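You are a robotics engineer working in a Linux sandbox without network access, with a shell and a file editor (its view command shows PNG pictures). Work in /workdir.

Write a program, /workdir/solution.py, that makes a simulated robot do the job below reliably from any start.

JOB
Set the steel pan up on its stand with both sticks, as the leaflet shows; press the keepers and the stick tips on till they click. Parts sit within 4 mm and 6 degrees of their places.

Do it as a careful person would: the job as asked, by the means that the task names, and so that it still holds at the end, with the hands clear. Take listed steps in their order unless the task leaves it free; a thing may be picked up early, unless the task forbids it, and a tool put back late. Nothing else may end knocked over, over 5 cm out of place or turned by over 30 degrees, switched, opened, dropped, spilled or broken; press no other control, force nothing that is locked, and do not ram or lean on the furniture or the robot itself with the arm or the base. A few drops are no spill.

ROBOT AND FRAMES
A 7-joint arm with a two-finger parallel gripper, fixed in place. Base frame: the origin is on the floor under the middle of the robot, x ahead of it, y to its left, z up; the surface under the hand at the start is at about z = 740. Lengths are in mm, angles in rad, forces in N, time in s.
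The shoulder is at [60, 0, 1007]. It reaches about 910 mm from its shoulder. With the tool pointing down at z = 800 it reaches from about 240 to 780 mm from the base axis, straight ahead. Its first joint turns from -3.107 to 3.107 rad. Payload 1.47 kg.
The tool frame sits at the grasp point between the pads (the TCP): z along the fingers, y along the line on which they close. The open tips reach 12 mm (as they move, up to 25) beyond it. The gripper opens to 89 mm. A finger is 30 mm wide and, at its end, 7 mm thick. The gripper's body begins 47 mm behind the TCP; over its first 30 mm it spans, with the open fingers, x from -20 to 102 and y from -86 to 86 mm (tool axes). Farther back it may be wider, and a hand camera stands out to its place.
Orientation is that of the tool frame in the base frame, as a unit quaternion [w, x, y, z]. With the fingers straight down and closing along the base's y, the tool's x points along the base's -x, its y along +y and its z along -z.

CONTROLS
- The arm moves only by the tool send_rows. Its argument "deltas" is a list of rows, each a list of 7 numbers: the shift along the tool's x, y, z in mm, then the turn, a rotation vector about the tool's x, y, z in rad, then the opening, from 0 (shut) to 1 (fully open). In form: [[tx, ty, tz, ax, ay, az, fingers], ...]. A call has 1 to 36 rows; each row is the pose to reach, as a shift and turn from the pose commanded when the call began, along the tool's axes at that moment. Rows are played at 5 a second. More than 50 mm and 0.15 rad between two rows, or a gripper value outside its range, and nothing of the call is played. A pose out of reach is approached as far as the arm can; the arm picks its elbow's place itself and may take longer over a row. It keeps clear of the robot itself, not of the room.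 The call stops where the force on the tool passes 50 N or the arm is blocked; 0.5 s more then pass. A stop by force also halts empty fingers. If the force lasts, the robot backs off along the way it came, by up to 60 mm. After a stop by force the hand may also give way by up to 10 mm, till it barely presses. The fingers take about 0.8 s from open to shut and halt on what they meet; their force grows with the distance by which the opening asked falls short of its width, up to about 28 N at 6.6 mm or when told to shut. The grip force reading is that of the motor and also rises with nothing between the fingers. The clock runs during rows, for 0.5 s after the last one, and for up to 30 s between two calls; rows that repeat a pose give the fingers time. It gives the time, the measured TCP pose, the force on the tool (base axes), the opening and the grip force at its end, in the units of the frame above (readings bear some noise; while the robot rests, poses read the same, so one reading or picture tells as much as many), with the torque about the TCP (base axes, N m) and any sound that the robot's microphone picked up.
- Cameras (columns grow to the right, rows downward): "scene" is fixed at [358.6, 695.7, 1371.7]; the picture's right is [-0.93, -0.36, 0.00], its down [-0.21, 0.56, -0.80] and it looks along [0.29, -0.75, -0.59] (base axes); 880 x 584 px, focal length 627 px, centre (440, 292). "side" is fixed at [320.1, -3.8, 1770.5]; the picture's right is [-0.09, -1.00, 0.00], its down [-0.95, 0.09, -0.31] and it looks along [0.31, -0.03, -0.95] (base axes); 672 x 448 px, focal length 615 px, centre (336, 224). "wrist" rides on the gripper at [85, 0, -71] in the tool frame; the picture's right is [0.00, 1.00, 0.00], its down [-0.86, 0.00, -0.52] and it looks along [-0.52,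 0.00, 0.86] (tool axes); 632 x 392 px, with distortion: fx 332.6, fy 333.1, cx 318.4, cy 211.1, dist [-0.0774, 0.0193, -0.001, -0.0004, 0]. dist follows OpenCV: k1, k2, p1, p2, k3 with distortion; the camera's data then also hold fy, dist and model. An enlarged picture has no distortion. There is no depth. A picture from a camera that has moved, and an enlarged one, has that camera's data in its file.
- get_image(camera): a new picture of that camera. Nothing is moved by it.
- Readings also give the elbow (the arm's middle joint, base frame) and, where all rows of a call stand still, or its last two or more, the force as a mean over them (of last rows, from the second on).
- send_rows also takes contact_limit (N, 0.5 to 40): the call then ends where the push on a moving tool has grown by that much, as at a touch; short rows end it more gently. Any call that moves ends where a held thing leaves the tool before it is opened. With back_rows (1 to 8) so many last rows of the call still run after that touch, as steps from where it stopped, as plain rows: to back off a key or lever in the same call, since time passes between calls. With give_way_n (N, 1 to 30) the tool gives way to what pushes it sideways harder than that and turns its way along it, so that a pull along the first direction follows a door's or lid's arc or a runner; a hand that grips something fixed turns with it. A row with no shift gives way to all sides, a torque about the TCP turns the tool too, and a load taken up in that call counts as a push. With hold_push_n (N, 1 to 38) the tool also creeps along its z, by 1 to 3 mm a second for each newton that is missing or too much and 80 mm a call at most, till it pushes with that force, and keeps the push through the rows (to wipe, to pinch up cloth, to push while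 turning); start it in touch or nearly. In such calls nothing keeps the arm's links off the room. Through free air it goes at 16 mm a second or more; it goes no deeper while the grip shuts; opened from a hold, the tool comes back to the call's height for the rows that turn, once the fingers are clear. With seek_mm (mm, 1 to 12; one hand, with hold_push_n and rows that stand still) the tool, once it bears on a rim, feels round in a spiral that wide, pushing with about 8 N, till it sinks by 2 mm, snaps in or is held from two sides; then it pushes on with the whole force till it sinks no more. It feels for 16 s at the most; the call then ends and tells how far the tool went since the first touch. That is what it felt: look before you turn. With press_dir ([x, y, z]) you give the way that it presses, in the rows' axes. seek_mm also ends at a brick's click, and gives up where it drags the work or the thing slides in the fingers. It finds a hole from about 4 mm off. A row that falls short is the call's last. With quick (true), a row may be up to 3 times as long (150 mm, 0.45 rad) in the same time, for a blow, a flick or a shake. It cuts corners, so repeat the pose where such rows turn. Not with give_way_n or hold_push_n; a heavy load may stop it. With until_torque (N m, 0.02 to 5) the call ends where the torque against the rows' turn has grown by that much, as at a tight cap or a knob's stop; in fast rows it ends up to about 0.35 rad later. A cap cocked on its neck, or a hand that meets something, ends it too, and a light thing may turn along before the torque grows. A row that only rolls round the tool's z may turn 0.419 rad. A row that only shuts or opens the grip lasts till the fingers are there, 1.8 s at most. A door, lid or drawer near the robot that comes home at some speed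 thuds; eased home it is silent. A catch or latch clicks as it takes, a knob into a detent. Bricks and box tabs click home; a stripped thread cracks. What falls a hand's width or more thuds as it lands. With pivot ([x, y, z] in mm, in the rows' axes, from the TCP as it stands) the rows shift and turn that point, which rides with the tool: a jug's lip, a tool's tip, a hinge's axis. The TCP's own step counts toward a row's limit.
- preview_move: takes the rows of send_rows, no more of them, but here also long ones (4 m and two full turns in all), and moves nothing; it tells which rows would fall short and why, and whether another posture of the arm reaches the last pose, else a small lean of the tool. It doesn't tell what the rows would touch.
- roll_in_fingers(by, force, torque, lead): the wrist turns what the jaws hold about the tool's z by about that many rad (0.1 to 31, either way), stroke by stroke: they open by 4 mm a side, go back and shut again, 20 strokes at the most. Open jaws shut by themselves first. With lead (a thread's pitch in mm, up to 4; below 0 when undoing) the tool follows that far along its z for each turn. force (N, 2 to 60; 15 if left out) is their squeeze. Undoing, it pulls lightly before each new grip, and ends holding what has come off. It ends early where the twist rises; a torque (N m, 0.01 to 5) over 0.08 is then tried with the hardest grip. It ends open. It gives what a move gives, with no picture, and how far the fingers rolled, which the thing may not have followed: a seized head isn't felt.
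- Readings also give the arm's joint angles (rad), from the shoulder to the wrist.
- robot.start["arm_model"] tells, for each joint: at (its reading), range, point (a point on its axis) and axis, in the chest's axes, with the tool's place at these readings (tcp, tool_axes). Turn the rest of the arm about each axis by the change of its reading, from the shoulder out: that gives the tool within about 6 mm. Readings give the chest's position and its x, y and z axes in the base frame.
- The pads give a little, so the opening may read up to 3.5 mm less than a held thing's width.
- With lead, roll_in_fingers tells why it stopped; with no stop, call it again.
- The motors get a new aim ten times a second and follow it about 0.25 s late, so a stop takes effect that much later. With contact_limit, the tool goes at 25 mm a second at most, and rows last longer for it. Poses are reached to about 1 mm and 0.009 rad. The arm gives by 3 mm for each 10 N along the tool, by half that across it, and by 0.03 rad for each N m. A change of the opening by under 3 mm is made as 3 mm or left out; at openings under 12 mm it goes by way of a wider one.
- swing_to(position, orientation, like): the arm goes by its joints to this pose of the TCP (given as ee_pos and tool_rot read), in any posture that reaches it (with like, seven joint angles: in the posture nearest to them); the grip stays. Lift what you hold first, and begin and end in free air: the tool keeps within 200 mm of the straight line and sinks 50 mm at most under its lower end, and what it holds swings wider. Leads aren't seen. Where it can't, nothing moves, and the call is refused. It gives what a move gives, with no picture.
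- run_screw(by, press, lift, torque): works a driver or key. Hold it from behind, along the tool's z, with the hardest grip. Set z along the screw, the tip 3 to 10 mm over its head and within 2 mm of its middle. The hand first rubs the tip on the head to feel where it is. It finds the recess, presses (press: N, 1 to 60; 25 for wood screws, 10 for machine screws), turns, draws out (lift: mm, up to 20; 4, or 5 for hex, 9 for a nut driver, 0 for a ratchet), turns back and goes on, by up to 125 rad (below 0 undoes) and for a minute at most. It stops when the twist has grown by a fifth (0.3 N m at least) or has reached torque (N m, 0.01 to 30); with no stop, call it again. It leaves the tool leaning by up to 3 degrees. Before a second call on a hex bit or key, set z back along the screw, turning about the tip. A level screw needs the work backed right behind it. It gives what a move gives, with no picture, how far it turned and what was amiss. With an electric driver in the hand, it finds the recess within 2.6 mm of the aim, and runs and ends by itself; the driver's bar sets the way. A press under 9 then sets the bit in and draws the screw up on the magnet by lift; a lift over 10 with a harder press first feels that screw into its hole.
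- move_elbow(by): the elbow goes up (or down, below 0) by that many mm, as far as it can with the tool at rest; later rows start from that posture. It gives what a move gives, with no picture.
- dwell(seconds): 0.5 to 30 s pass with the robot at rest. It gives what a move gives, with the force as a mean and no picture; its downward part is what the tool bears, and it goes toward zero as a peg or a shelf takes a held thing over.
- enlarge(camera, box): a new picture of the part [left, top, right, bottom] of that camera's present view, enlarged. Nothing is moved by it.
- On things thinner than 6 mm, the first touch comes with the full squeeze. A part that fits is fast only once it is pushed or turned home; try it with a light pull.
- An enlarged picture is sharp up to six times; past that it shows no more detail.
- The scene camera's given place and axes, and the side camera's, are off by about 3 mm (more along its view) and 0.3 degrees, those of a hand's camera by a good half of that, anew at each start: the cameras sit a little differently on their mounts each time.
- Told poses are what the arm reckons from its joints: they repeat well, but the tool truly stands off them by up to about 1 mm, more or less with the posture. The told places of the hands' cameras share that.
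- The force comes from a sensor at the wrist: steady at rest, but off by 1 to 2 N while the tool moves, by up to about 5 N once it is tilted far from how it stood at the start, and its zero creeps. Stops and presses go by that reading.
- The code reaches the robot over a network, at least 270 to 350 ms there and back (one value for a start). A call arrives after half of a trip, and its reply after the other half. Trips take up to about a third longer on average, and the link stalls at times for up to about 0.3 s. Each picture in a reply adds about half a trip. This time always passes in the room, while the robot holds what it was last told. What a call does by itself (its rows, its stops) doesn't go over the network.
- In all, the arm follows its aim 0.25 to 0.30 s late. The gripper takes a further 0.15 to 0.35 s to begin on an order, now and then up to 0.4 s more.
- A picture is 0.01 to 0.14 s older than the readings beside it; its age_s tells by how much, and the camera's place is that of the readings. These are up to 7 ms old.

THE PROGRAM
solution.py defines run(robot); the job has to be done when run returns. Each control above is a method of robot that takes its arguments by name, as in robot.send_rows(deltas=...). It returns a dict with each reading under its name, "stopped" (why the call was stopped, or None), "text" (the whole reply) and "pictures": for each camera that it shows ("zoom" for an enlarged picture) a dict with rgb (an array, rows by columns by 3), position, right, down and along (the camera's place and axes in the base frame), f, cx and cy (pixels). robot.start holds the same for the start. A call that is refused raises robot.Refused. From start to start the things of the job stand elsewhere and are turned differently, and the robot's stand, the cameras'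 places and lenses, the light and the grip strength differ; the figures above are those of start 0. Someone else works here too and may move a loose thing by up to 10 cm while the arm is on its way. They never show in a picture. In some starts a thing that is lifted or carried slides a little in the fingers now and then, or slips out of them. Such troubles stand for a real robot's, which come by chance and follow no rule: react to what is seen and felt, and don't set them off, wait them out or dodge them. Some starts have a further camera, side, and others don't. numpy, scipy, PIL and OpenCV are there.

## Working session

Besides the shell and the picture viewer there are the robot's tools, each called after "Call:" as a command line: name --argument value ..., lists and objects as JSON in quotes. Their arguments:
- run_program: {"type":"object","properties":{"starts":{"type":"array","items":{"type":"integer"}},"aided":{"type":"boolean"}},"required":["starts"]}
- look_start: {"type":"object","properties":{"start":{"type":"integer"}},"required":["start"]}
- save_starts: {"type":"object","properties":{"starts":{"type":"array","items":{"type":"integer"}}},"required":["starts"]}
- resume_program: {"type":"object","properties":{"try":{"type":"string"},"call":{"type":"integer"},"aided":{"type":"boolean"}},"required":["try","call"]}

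Start 0 reads:
time_s: 0.0
ee_pos: [421.5, -328.1, 1050.5]
tool_rot: [0.0, 0.0, 1.0, 0.0]
contact_force: [0.0, 0.0, 0.0]
wrist_torque: [0.0, 0.0, 0.0]
gripper_width: 89.0
grip_force: 0.1
joint angles: [-0.681, 0.03, -0.058, 1.768, 0.002, 1.344, 2.403]
elbow: [105.0, -41.2, 1298.0]
chest position: [-0.1, 0.1, 1007.0]
chest axes: [[1.0, -0.0004, 0.0], [0.0004, 1.0, 0.0], [0.0, 0.0, 1.0]]
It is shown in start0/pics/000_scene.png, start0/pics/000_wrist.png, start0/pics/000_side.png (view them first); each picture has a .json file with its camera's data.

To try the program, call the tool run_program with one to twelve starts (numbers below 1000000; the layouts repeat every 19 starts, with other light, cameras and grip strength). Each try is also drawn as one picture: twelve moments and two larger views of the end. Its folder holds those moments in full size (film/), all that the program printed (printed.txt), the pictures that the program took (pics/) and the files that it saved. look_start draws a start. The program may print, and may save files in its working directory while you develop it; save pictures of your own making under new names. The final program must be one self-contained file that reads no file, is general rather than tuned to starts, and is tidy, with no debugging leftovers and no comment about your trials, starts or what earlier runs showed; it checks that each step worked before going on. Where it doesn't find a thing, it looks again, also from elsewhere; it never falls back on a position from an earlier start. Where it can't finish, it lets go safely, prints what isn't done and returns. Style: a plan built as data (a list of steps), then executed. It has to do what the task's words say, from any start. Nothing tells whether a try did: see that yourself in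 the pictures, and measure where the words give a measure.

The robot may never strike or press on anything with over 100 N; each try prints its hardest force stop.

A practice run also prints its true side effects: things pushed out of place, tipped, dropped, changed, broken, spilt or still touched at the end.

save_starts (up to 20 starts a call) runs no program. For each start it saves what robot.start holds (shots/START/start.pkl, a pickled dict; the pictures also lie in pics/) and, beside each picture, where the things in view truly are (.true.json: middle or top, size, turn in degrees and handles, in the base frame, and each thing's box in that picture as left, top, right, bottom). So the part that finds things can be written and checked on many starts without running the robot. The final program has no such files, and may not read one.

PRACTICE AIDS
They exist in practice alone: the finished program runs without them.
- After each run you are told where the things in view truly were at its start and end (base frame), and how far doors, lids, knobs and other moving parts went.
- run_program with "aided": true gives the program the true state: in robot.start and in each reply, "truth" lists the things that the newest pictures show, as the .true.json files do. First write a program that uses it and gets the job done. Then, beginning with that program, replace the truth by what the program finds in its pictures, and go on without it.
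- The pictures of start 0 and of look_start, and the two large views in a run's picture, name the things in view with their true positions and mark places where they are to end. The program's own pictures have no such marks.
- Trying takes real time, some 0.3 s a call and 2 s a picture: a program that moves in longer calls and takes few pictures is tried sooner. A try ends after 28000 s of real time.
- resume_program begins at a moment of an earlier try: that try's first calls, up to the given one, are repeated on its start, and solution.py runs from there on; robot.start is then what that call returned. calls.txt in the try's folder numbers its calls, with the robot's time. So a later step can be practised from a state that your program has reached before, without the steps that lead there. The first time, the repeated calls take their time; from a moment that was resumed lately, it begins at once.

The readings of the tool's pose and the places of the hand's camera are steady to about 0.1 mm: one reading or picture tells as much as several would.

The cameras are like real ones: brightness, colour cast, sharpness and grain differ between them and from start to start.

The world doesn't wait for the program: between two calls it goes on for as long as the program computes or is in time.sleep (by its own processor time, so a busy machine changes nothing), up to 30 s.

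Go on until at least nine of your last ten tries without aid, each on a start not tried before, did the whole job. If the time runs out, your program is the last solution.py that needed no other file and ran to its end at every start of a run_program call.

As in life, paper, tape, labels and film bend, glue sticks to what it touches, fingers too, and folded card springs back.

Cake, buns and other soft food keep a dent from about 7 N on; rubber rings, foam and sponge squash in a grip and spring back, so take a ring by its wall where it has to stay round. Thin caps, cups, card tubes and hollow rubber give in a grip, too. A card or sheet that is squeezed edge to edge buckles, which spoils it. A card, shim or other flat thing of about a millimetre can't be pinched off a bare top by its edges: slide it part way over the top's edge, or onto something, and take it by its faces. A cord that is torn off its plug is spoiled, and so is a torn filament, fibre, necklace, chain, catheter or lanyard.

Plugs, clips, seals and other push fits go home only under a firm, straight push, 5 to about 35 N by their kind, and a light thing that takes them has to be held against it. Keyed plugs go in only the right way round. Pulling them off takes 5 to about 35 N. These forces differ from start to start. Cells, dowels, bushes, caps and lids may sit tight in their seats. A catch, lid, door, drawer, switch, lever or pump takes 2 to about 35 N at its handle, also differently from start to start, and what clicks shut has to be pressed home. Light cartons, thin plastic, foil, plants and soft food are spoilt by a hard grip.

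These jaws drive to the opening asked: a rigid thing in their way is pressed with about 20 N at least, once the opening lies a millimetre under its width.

```bash
cd /workdir; ls -laR . | head -50; cat start0/pics/*.json; nproc; free -g; python3 -c "import cv2, scipy, numpy, sys; print(cv2.__version__, scipy.__version__, numpy.__version__, sys.version)"
```

```text
.:
total 16
drwxr-xr-x  4 agent agent 4096 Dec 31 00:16 .
drwxr-xr-x 22 root  root  4096 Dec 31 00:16 ..
drwxr-xr-x  2 agent agent 4096 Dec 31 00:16 pics
drwxr-xr-x  3 agent agent 4096 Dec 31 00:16 start0

./pics:
total 8
drwxr-xr-x 2 agent agent 4096 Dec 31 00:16 .
drwxr-xr-x 4 agent agent 4096 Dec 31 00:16 ..

./start0:
total 12
drwxr-xr-x 3 agent agent 4096 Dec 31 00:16 .
drwxr-xr-x 4 agent agent 4096 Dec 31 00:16 ..
drwxr-xr-x 2 agent agent 4096 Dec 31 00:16 pics

./start0/pics:
total 1372
drwxr-xr-x 2 agent agent   4096 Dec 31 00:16 .
drwxr-xr-x 3 agent agent   4096 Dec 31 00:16 ..
-rw-r--r-- 1 agent agent    196 Jan  1  1970 000_scene.json
-rw-r--r-- 1 agent agent 702347 Jan  1  1970 000_scene.png
-rw-r--r-- 1 agent agent    195 Jan  1  1970 000_side.json
-rw-r--r-- 1 agent agent 412719 Jan  1  1970 000_side.png
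-rw-r--r-- 1 agent agent    274 Jan  1  1970 000_wrist.json
-rw-r--r-- 1 agent agent 266189 Jan  1  1970 000_wrist.png
{"position": [358.6, 695.7, 1371.7], "right": [-0.9338, -0.3578, 0.0], "down": [-0.2127, 0.5553, -0.804], "along": [0.2876, -0.7508, -0.5946], "f": 627.1, "cx": 440.0, "cy": 292.0, "age_s": 0.072}{"position": [320.1, -3.8, 1770.5], "right": [-0.0926, -0.9957, 0.0], "down": [-0.9455, 0.0879, -0.3135], "along": [0.3121, -0.029, -0.9496], "f": 615.4, "cx": 336.0, "cy": 224.0, "age_s": 0.072}{"position": [336.2, -328.0, 1120.9], "right": [-0.0001, 1.0, 0.0022], "down": [0.8551, -0.0011, 0.5185], "along": [0.5185, 0.0019, -0.8551], "f": 332.6, "cx": 318.4, "cy": 211.1, "fy": 333.1, "dist": [-0.0774, 0.0193, -0.001, -0.0004, 0], "model": "radial", "age_s": 0.029}2
               total        used        free      shared  buff/cache   available
Mem:               3           0           3           0           0           3
Swap:              0           0           0
4.12.0 1.16.1 2.3.5 3.13.15 (main, Aug  5 2026, 12:25:43) [GCC 15.3.0]
```

View /workdir/start0/pics/000_scene.png

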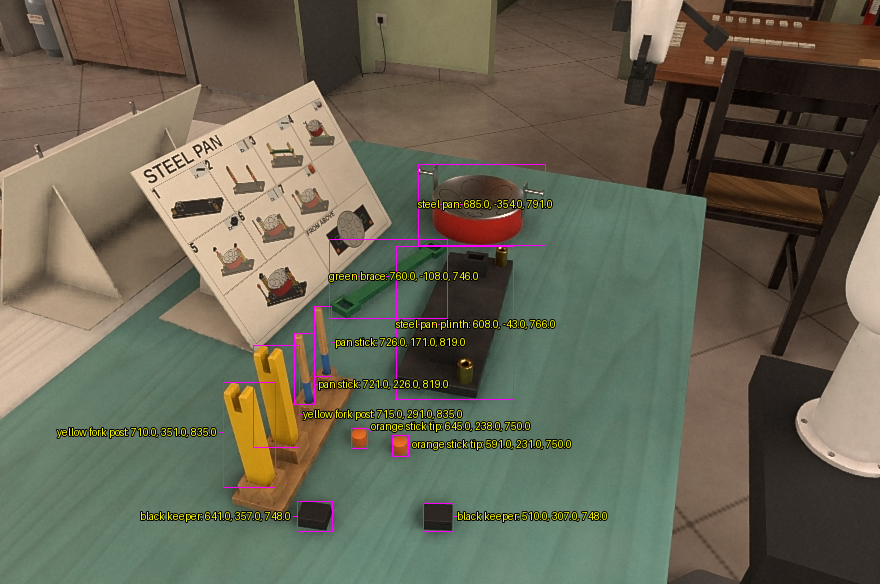

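View /workdir/start0/pics/000_wrist.png

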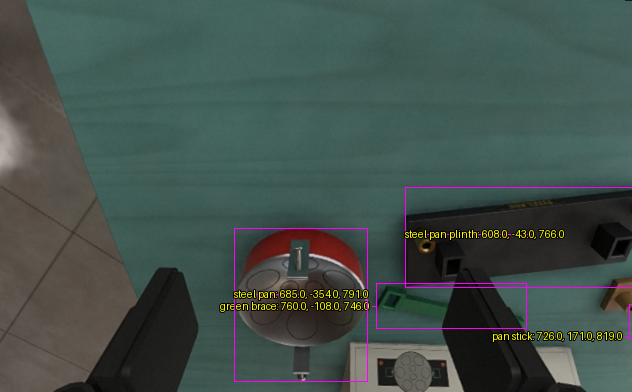

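View /workdir/start0/pics/000_side.png

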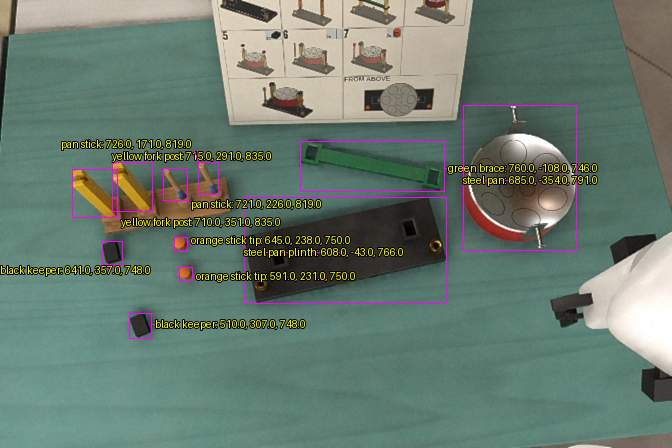

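Call:
save_starts --starts '[0,1,2,3,4,5,6,7,8,9,10,11,12,13,14,15,16,17,18]'

```text
shots/0: start.pkl, pics/000_scene.true.json, pics/000_wrist.true.json, pics/000_side.true.json
shots/1: start.pkl, pics/000_scene.true.json, pics/000_wrist.true.json, pics/000_side.true.json
shots/2: start.pkl, pics/000_scene.true.json, pics/000_wrist.true.json, pics/000_side.true.json
shots/3: start.pkl, pics/000_scene.true.json, pics/000_wrist.true.json, pics/000_side.true.json
shots/4: start.pkl, pics/000_scene.true.json, pics/000_wrist.true.json, pics/000_side.true.json
shots/5: start.pkl, pics/000_scene.true.json, pics/000_wrist.true.json, pics/000_side.true.json
shots/6: start.pkl, pics/000_scene.true.json, pics/000_wrist.true.json, pics/000_side.true.json
shots/7: start.pkl, pics/000_scene.true.json, pics/000_wrist.true.json, pics/000_side.true.json
shots/8: start.pkl, pics/000_scene.true.json, pics/000_wrist.true.json, pics/000_side.true.json
shots/9: start.pkl, pics/000_scene.true.json, pics/000_wrist.true.json, pics/000_side.true.json
shots/10: start.pkl, pics/000_scene.true.json, pics/000_wrist.true.json, pics/000_side.true.json
shots/11: start.pkl, pics/000_scene.true.json, pics/000_wrist.true.json, pics/000_side.true.json
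shots/12: start.pkl, pics/000_scene.true.json, pics/000_wrist.true.json, pics/000_side.true.json
shots/13: start.pkl, pics/000_scene.true.json, pics/000_wrist.true.json, pics/000_side.true.json
shots/14: start.pkl, pics/000_scene.true.json, pics/000_wrist.true.json, pics/000_side.true.json
shots/15: start.pkl, pics/000_scene.true.json, pics/000_wrist.true.json, pics/000_side.true.json
shots/16: start.pkl, pics/000_scene.true.json, pics/000_wrist.true.json, pics/000_side.true.json
shots/17: start.pkl, pics/000_scene.true.json, pics/000_wrist.true.json, pics/000_side.true.json
shots/18: start.pkl, pics/000_scene.true.json, pics/000_wrist.true.json, pics/000_side.true.json
```

```bash
cd /workdir; cat > solution.py <<'E'
import numpy as np, cv2
def run(robot):
    print(robot.start.keys())
    for k,v in robot.start.items():
        if k!='pictures': print(k, v)
    for cam,box in [('scene',[120,70,400,360]),('scene',[130,120,270,260]),('scene',[220,70,360,210]),('scene',[170,200,320,350]),('scene',[270,160,400,290]),('side',[210,0,480,130]),('side',[340,60,460,130]),('side',[220,10,350,130]),('side',[60,140,240,250]),('side',[240,130,460,310]),('side',[450,90,590,260]),('scene',[210,290,370,520]),('scene',[390,150,560,400]),('scene',[280,410,470,550])]:
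        r=robot.enlarge(camera=cam,box=box)
        print(r['text'], r['pictures']['zoom']['rgb'].shape, {k:v for k,v in r['pictures']['zoom'].items() if k!='rgb'})
E
```

```text
(no output)
```

Call:
run_program --starts '[0]' --aided true

```text
start 0: the program ran to its end; ended at 8 s after 14 calls; force stops 0; side effects: none; picture: runs/002_start0/film.png
truly, at the start (base frame, mm): steel pan plinth middle [608.0, -43.0, 766.0], turned -83.0 degrees; yellow fork post middle [710.0, 351.0, 835.0], turned -85.0 degrees; pan stick middle [721.0, 226.0, 819.0], turned -85.0 degrees; yellow fork post middle [715.0, 291.0, 835.0], turned -85.0 degrees; pan stick middle [726.0, 171.0, 819.0], turned -85.0 degrees; green brace middle [760.0, -108.0, 746.0], turned -108.0 degrees; steel pan middle [685.0, -354.0, 791.0], turned 0.0 degrees; black keeper middle [510.0, 307.0, 748.0], turned -71.0 degrees; orange stick tip middle [645.0, 238.0, 750.0], turned -106.0 degrees; black keeper middle [641.0, 357.0, 748.0], turned -77.0 degrees; orange stick tip middle [591.0, 231.0, 750.0], turned -78.0 degrees
truly, at the end (base frame, mm): steel pan plinth middle [608.0, -43.0, 766.0], turned -83.0 degrees; yellow fork post middle [710.0, 351.0, 835.0], turned -85.0 degrees; pan stick middle [721.0, 226.0, 819.0], turned -85.0 degrees; yellow fork post middle [715.0, 291.0, 835.0], turned -85.0 degrees; pan stick middle [726.0, 171.0, 819.0], turned -85.0 degrees; green brace middle [760.0, -108.0, 746.0], turned -108.0 degrees; steel pan middle [685.0, -354.0, 791.0], turned 0.0 degrees; black keeper middle [510.0, 307.0, 748.0], turned -71.0 degrees; orange stick tip middle [645.0, 238.0, 750.0], turned -106.0 degrees; black keeper middle [641.0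, 357.0, 748.0], turned -77.0 degrees; orange stick tip middle [591.0, 231.0, 750.0], turned -78.0 degrees
n': array([-0.9455,  0.0879, -0.3135]), 'along': array([ 0.3121, -0.029 , -0.9496]), 'f': 1531.7, 'cx': 313.6, 'cy': 557.5, 'age_s': 0.059}
5.60 times; it has an f, cx and cy of its own (448, 672, 3) {'position': array([ 320.1,   -3.8, 1770.5]), 'right': array([-0.0926, -0.9957,  0.    ]), 'down': array([-0.9455,  0.0879, -0.3135]), 'along': array([ 0.3121, -0.029 , -0.9496]), 'f': 3446.4, 'cx': -22.4, 'cy': 946.4, 'age_s': 0.084}
3.73 times; it has an f, cx and cy of its own (448, 672, 3) {'position': array([ 320.1,   -3.8, 1770.5]), 'right': array([-0.0926, -0.9957,  0.    ]), 'down': array([-0.9455,  0.0879, -0.3135]), 'along': array([ 0.3121, -0.029 , -0.9496]), 'f': 2297.6, 'cx': 526.4, 'cy': 798.9, 'age_s': 0.099}
3.73 times; it has an f, cx and cy of its own (448, 672, 3) {'position': array([ 320.1,   -3.8, 1770.5]), 'right': array([-0.0926, -0.9957,  0.    ]), 'down': array([-0.9455,  0.0879, -0.3135]), 'along': array([ 0.3121, -0.029 , -0.9496]), 'f': 2297.6, 'cx': 1030.4, 'cy': 332.3, 'age_s': 0.036}
2.49 times; it has an f, cx and cy of its own (448, 672, 3) {'position': array([ 320.1,   -3.8, 1770.5]), 'right': array([-0.0926, -0.9957,  0.    ]), 'down': array([-0.9455,  0.0879, -0.3135]), 'along': array([ 0.3121, -0.029 , -0.9496]), 'f': 1531.7, 'cx': 301.2, 'cy': 234.0, 'age_s': 0.041}
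2.64 times; it has an f, cx and cy of its own (448, 672, 3) {'position': array([ 320.1,   -3.8, 1770.5]), 'right': array([-0.0926, -0.9957,  0.    ]), 'down': array([-0.9455,  0.0879, -0.3135]), 'along': array([ 0.3121, -0.029 , -0.9496]), 'f': 1621.9, 'cx': -148.9, 'cy': 353.1, 'age_s': 0.045}
2.54 times; it has an f, cx and cy of its own (584, 880, 3) {'position': array([ 358.6,  695.7, 1371.7]), 'right': array([-0.9338, -0.3578,  0.    ]), 'down': array([-0.2127,  0.5553, -0.804 ]), 'along': array([ 0.2876, -0.7508, -0.5946]), 'f': 1592.3, 'cx': 820.9, 'cy': 5.1, 'age_s': 0.06}
2.34 times; it has an f, cx and cy of its own (584, 880, 3) {'position': array([ 358.6,  695.7, 1371.7]), 'right': array([-0.9338, -0.3578,  0.    ]), 'down': array([-0.2127,  0.5553, -0.804 ]), 'along': array([ 0.2876, -0.7508, -0.5946]), 'f': 1464.9, 'cx': 358.2, 'cy': 331.7, 'age_s': 0.085}
4.17 times; it has an f, cx and cy of its own (584, 880, 3) {'position': array([ 358.6,  695.7, 1371.7]), 'right': array([-0.9338, -0.3578,  0.    ]), 'down': array([-0.2127,  0.5553, -0.804 ]), 'along': array([ 0.2876, -0.7508, -0.5946]), 'f': 2616.0, 'cx': 711.1, 'cy': -492.2, 'age_s': 0.032}
```

```bash
cd /workdir; ls runs/002_start0 runs/002_start0/*; head -c 6000 runs/002_start0/printed.txt; cat shots/0/pics/000_side.true.json
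```

```text
runs/002_start0/calls.txt
runs/002_start0/film.png
runs/002_start0/printed.txt
runs/002_start0/solution.py

runs/002_start0:
calls.txt
film
film.png
pics
printed.txt
solution.py

runs/002_start0/film:
00_0s.png
01_0s.png
02_0s.png
03_5s.png
04_5s.png
05_5s.png
06_5s.png
07_5s.png
08_5s.png
09_8s.png
10_8s.png
11_8s.png

runs/002_start0/pics:
000_scene.json
000_scene.png
000_side.json
000_side.png
000_wrist.json
000_wrist.png
001_zoom.json
001_zoom.png
002_zoom.json
002_zoom.png
003_zoom.json
003_zoom.png
004_zoom.json
004_zoom.png
005_zoom.json
005_zoom.png
006_zoom.json
006_zoom.png
007_zoom.json
007_zoom.png
008_zoom.json
008_zoom.png
009_zoom.json
009_zoom.png
010_zoom.json
010_zoom.png
012_zoom.json
012_zoom.png
013_zoom.json
013_zoom.png
014_zoom.json
014_zoom.png
015_zoom.json
015_zoom.png
dict_keys(['stopped', 'text', 'time_s', 'ee_pos', 'tool_rot', 'contact_force', 'wrist_torque', 'gripper_width', 'grip_force', 'joint angles', 'elbow', 'chest position', 'chest axes', 'truth', 'pictures', 'arm_model'])
stopped None
text time_s: 0.0
ee_pos: [421.5, -328.1, 1050.5]
tool_rot: [0.0, 0.0, 1.0, 0.0]
contact_force: [0.0, 0.0, 0.0]
wrist_torque: [0.0, 0.0, 0.0]
gripper_width: 89.0
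grip_force: 0.1
joint angles: [-0.681, 0.03, -0.058, 1.768, 0.002, 1.344, 2.403]
elbow: [105.0, -41.2, 1298.0]
chest position: [-0.1, 0.1, 1007.0]
chest axes: [[1.0, -0.0004, 0.0], [0.0004, 1.0, 0.0], [0.0, 0.0, 1.0]]
time_s 0.0
ee_pos [421.5, -328.1, 1050.5]
tool_rot [0.0, 0.0, 1.0, 0.0]
contact_force [0.0, 0.0, 0.0]
wrist_torque [0.0, 0.0, 0.0]
gripper_width 89.0
grip_force 0.1
joint angles [-0.681, 0.03, -0.058, 1.768, 0.002, 1.344, 2.403]
elbow [105.0, -41.2, 1298.0]
chest position [-0.1, 0.1, 1007.0]
chest axes [[1.0, -0.0004, 0.0], [0.0004, 1.0, 0.0], [0.0, 0.0, 1.0]]
truth [{'name': 'steel pan plinth', 'centre': [608.0, -43.0, 766.0], 'size': [330.0, 116.0, 52.0], 'yaw': -83.0, 'tilt': 0, 'foot_top_z': [740.0, 792.0]}, {'name': 'yellow fork post', 'centre': [710.0, 351.0, 835.0], 'size': [16.0, 26.0, 166.0], 'yaw': -85.0, 'tilt': 0, 'foot_top_z': [752.0, 918.0]}, {'name': 'pan stick', 'centre': [721.0, 226.0, 819.0], 'size': [10.0, 10.0, 135.0], 'yaw': -85.0, 'tilt': 0, 'foot_top_z': [752.0, 887.0]}, {'name': 'yellow fork post', 'centre': [715.0, 291.0, 835.0], 'size': [16.0, 26.0, 166.0], 'yaw': -85.0, 'tilt': 0, 'foot_top_z': [752.0, 918.0]}, {'name': 'pan stick', 'centre': [726.0, 171.0, 819.0], 'size': [10.0, 10.0, 135.0], 'yaw': -85.0, 'tilt': 0, 'foot_top_z': [752.0, 887.0]}, {'name': 'green brace', 'centre': [760.0, -108.0, 746.0], 'size': [256.0, 40.0, 12.0], 'yaw': -108.0, 'tilt': 0, 'foot_top_z': [740.0, 752.0]}, {'name': 'steel pan', 'centre': [685.0, -354.0, 791.0], 'size': [254.0, 182.0, 102.0], 'yaw': 0.0, 'tilt': 0, 'foot_top_z': [740.0, 842.0], 'handles': [[776.0, -355.0, 832.0], [593.0, -354.0, 832.0]]}, {'name': 'black keeper', 'centre': [510.0, 307.0, 748.0], 'size': [23.0, 33.0, 17.0], 'yaw': -71.0, 'tilt': 0, 'foot_top_z': [740.0, 757.0]}, {'name':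 'orange stick tip', 'centre': [645.0, 238.0, 750.0], 'size': [19.0, 19.0, 21.0], 'yaw': -106.0, 'tilt': 0, 'foot_top_z': [740.0, 761.0]}, {'name': 'black keeper', 'centre': [641.0, 357.0, 748.0], 'size': [23.0, 33.0, 17.0], 'yaw': -77.0, 'tilt': 0, 'foot_top_z': [740.0, 757.0]}, {'name': 'orange stick tip', 'centre': [591.0, 231.0, 750.0], 'size': [19.0, 19.0, 21.0], 'yaw': -78.0, 'tilt': 0, 'foot_top_z': [740.0, 761.0]}]
arm_model {'at': [-0.6805, 0.0288, -0.05707, 1.76802, 0.00227, 1.34425, 2.40332], 'range': [[-3.05433, 3.05433], [-2.02458, 2.05949], [-3.05433, 3.05433], [-0.05236, 3.15905], [-3.05433, 3.05433], [-1.65806, 3.10669], [-3.05433, 3.05433]], 'point': [[60.0, 0.0, 0.0], [60.0, 0.0, 0.0], [66.6, -5.3, 292.9], [105.4, -40.6, 291.4], [365.3, -276.8, 290.2], [365.3, -276.8, 290.2], [421.6, -327.9, 193.2]], 'axis': [[0.0, 0.0, 1.0], [0.6292, 0.7772, 0.0], [0.0224, -0.0181, 0.9996], [0.6725, 0.7401, -0.0016], [0.721, -0.6557, -0.224], [0.6729, 0.7397, 0.0006], [0.0008, 0.0001, -1.0]], 'slides': [False, False, False, False, False, False, False], 'tcp': [421.7, -327.9, 43.4], 'tool_axes': [[-1.0, -0.0002, -0.0008], [-0.0002, 1.0, 0.0001], [0.0008, 0.0001, -1.0]]}
2.01 times; it has an f, cx and cy of its own (584, 880, 3) {'position': array([ 358.6,  695.7, 1371.7]), 'right': array([-0.9338, -0.3578,  0.    ]), 'down': array([-0.2127,  0.5553, -0.804 ]), 'along': array([ 0.2876, -0.7508, -0.5946]), 'f': 1262.9, 'cx': 802.5, 'cy': 447.1, 'age_s': 0.091}
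4.17 times; it has an f, cx and cy of its own (584, 880, 3) {'position': array([ 358.6,  695.7, 1371.7]), 'right': array([-0.9338, -0.3578,  0.    ]), 'down': array([-0.2127,  0.5553, -0.804 ]), 'along': array([ 0.2876, -0.7508, -0.5946]), 'f': 2616.0, 'cx': 1441.1, 'cy': 717.5, 'age_s': 0.059}
4.17 times; it has an f, cx and cy of its own (584, 880, 3) {'position': array([ 358.6,  695.7, 1371.7]), 'right': array([-0.9338, -0.3578,  0.    ]), 'down': array([-0.2127,  0.5553, -0.804 ]), 'along': array([ 0.2876, -0.7508, -0.5946]), 'f': 2616.0, 'cx': 1065.7, 'cy': 926.1, 'age_s': 0.074}
3.89 times; it has an f, cx and cy of its own (584, 880, 3) {'position': array([ 358.6,  695.7, 1371.7]), 'right': array([-0.9338, -0.3578,  0.    ]), 'down': array([-0.2127,  0.5553, -0.804 ]), 'along': array([ 0.2876, -0.7508, -0.5946]), 'f': 2441.6, 'cx': 1199.2, 'cy': 358.2, 'age_s': 0.078}
4.49 times; it has an f, cx and cy of its own (584, 880, 3) {'position': array([ 358.6,  695.7, 1371.7]), 'right': array([-0.9338, -0.3578,  0.    ]), 'down': array([-0.2127,  0.5553, -0.804 ]), 'along': array([ 0.2876, -0.7508, -0.5946]), 'f': 2817.2, 'cx': 911.7, 'cy': 593.0, 'age_s': 0.046}
2.49 times; it has an f, cx and cy of its own (448, 672, 3) {'position': array([ 320.1,   -3.8, 1770.5]), 'right': array([-0.0926, -0.9957,  0.    ]), 'down': array([-0.9455,  0.0879, -0.3135]), 'along': array([ 0.3121, -0.029 , -0.9496]), 'f': 1531.7, 'cx': 313.6, 'cy': 557.5, 'age_s': 0.059}
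5.60 times; it has an f, cx and cy of its own (448, 672, 3) {'position': array([ 320.1,   -3.8, 1770.5]), 'right': array([-0.0926, -0.9957,  0.    ]), 'down': array([-0.9455,  0.0879, -0.3135]), 'along': array([ 0.3121, -0.029 , -0.9496]), 'f': 3446.4, 'cx': -22.4, 'cy': 946.4, 'age_s': 0.084}
3.73 times; it has an f, cx and cy of its own (448, 672, 3) {'position': array([ 320.1,   -3.8, 1770.5]), 'right': array([-0.0926, -0.9957,  0.    ]), 'down': array([-0.9455,  0.0879, -0.3135]), 'along': array([ 0.3121, -0.029 , -0.9496]), 'f': 2297.6, 'cx': 526.4, 'cy': 798.9, 'age_s': 0.099}
3.73 times; it has an f, cx and cy of its own (448, 672, 3) {'position': array([ 320.1,   -3.8, 1770.5]), 'right': array([-0.0926, -0.9957,  0.    ]), 'down': array([-0.9455,  0.0879, -0.3135]), 'along': array([ 0.3121, -0.029 , -0.9496]), 'f': 2297{"time_s": 0.0, "things": [{"name": "steel pan plinth", "centre": [608.0, -43.0, 766.0], "size": [330.0, 116.0, 52.0], "yaw": -83.0, "tilt": 0, "foot_top_z": [740.0, 792.0], "box": [244, 197, 446, 303]}, {"name": "yellow fork post", "centre": [710.0, 351.0, 835.0], "size": [16.0, 26.0, 166.0], "yaw": -85.0, "tilt": 0, "foot_top_z": [752.0, 918.0], "box": [72, 169, 117, 217]}, {"name": "pan stick", "centre": [721.0, 226.0, 819.0], "size": [10.0, 10.0, 135.0], "yaw": -85.0, "tilt": 0, "foot_top_z": [752.0, 887.0], "box": [163, 168, 187, 200]}, {"name": "yellow fork post", "centre": [715.0, 291.0, 835.0], "size": [16.0, 26.0, 166.0], "yaw": -85.0, "tilt": 0, "foot_top_z": [752.0, 918.0], "box": [112, 162, 152, 211]}, {"name": "pan stick", "centre": [726.0, 171.0, 819.0], "size": [10.0, 10.0, 135.0], "yaw": -85.0, "tilt": 0, "foot_top_z": [752.0, 887.0], "box": [198, 162, 218, 194]}, {"name": "green brace", "centre": [760.0, -108.0, 746.0], "size": [256.0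, 40.0, 12.0], "yaw": -108.0, "tilt": 0, "foot_top_z": [740.0, 752.0], "box": [300, 141, 444, 191]}, {"name": "steel pan", "centre": [685.0, -354.0, 791.0], "size": [254.0, 182.0, 102.0], "yaw": 0.0, "tilt": 0, "foot_top_z": [740.0, 842.0], "handles": [[776.0, -355.0, 832.0], [593.0, -354.0, 832.0]], "box": [463, 105, 576, 250]}, {"name": "black keeper", "centre": [510.0, 307.0, 748.0], "size": [23.0, 33.0, 17.0], "yaw": -71.0, "tilt": 0, "foot_top_z": [740.0, 757.0], "box": [129, 313, 151, 338]}, {"name": "orange stick tip", "centre": [645.0, 238.0, 750.0], "size": [19.0, 19.0, 21.0], "yaw": -106.0, "tilt": 0, "foot_top_z": [740.0, 761.0], "box": [174, 237, 187, 251]}, {"name": "black keeper", "centre": [641.0, 357.0, 748.0], "size": [23.0, 33.0, 17.0], "yaw": -77.0, "tilt": 0, "foot_top_z": [740.0, 757.0], "box": [102, 241, 122, 264]}, {"name": "orange stick tip", "centre": [591.0, 231.0, 750.0], "size": [19.0, 19.0, 21.0], "yaw": -78.0, "tilt": 0, "foot_top_z": [740.0, 761.0], "box": [179, 267, 192, 280]}]}
```

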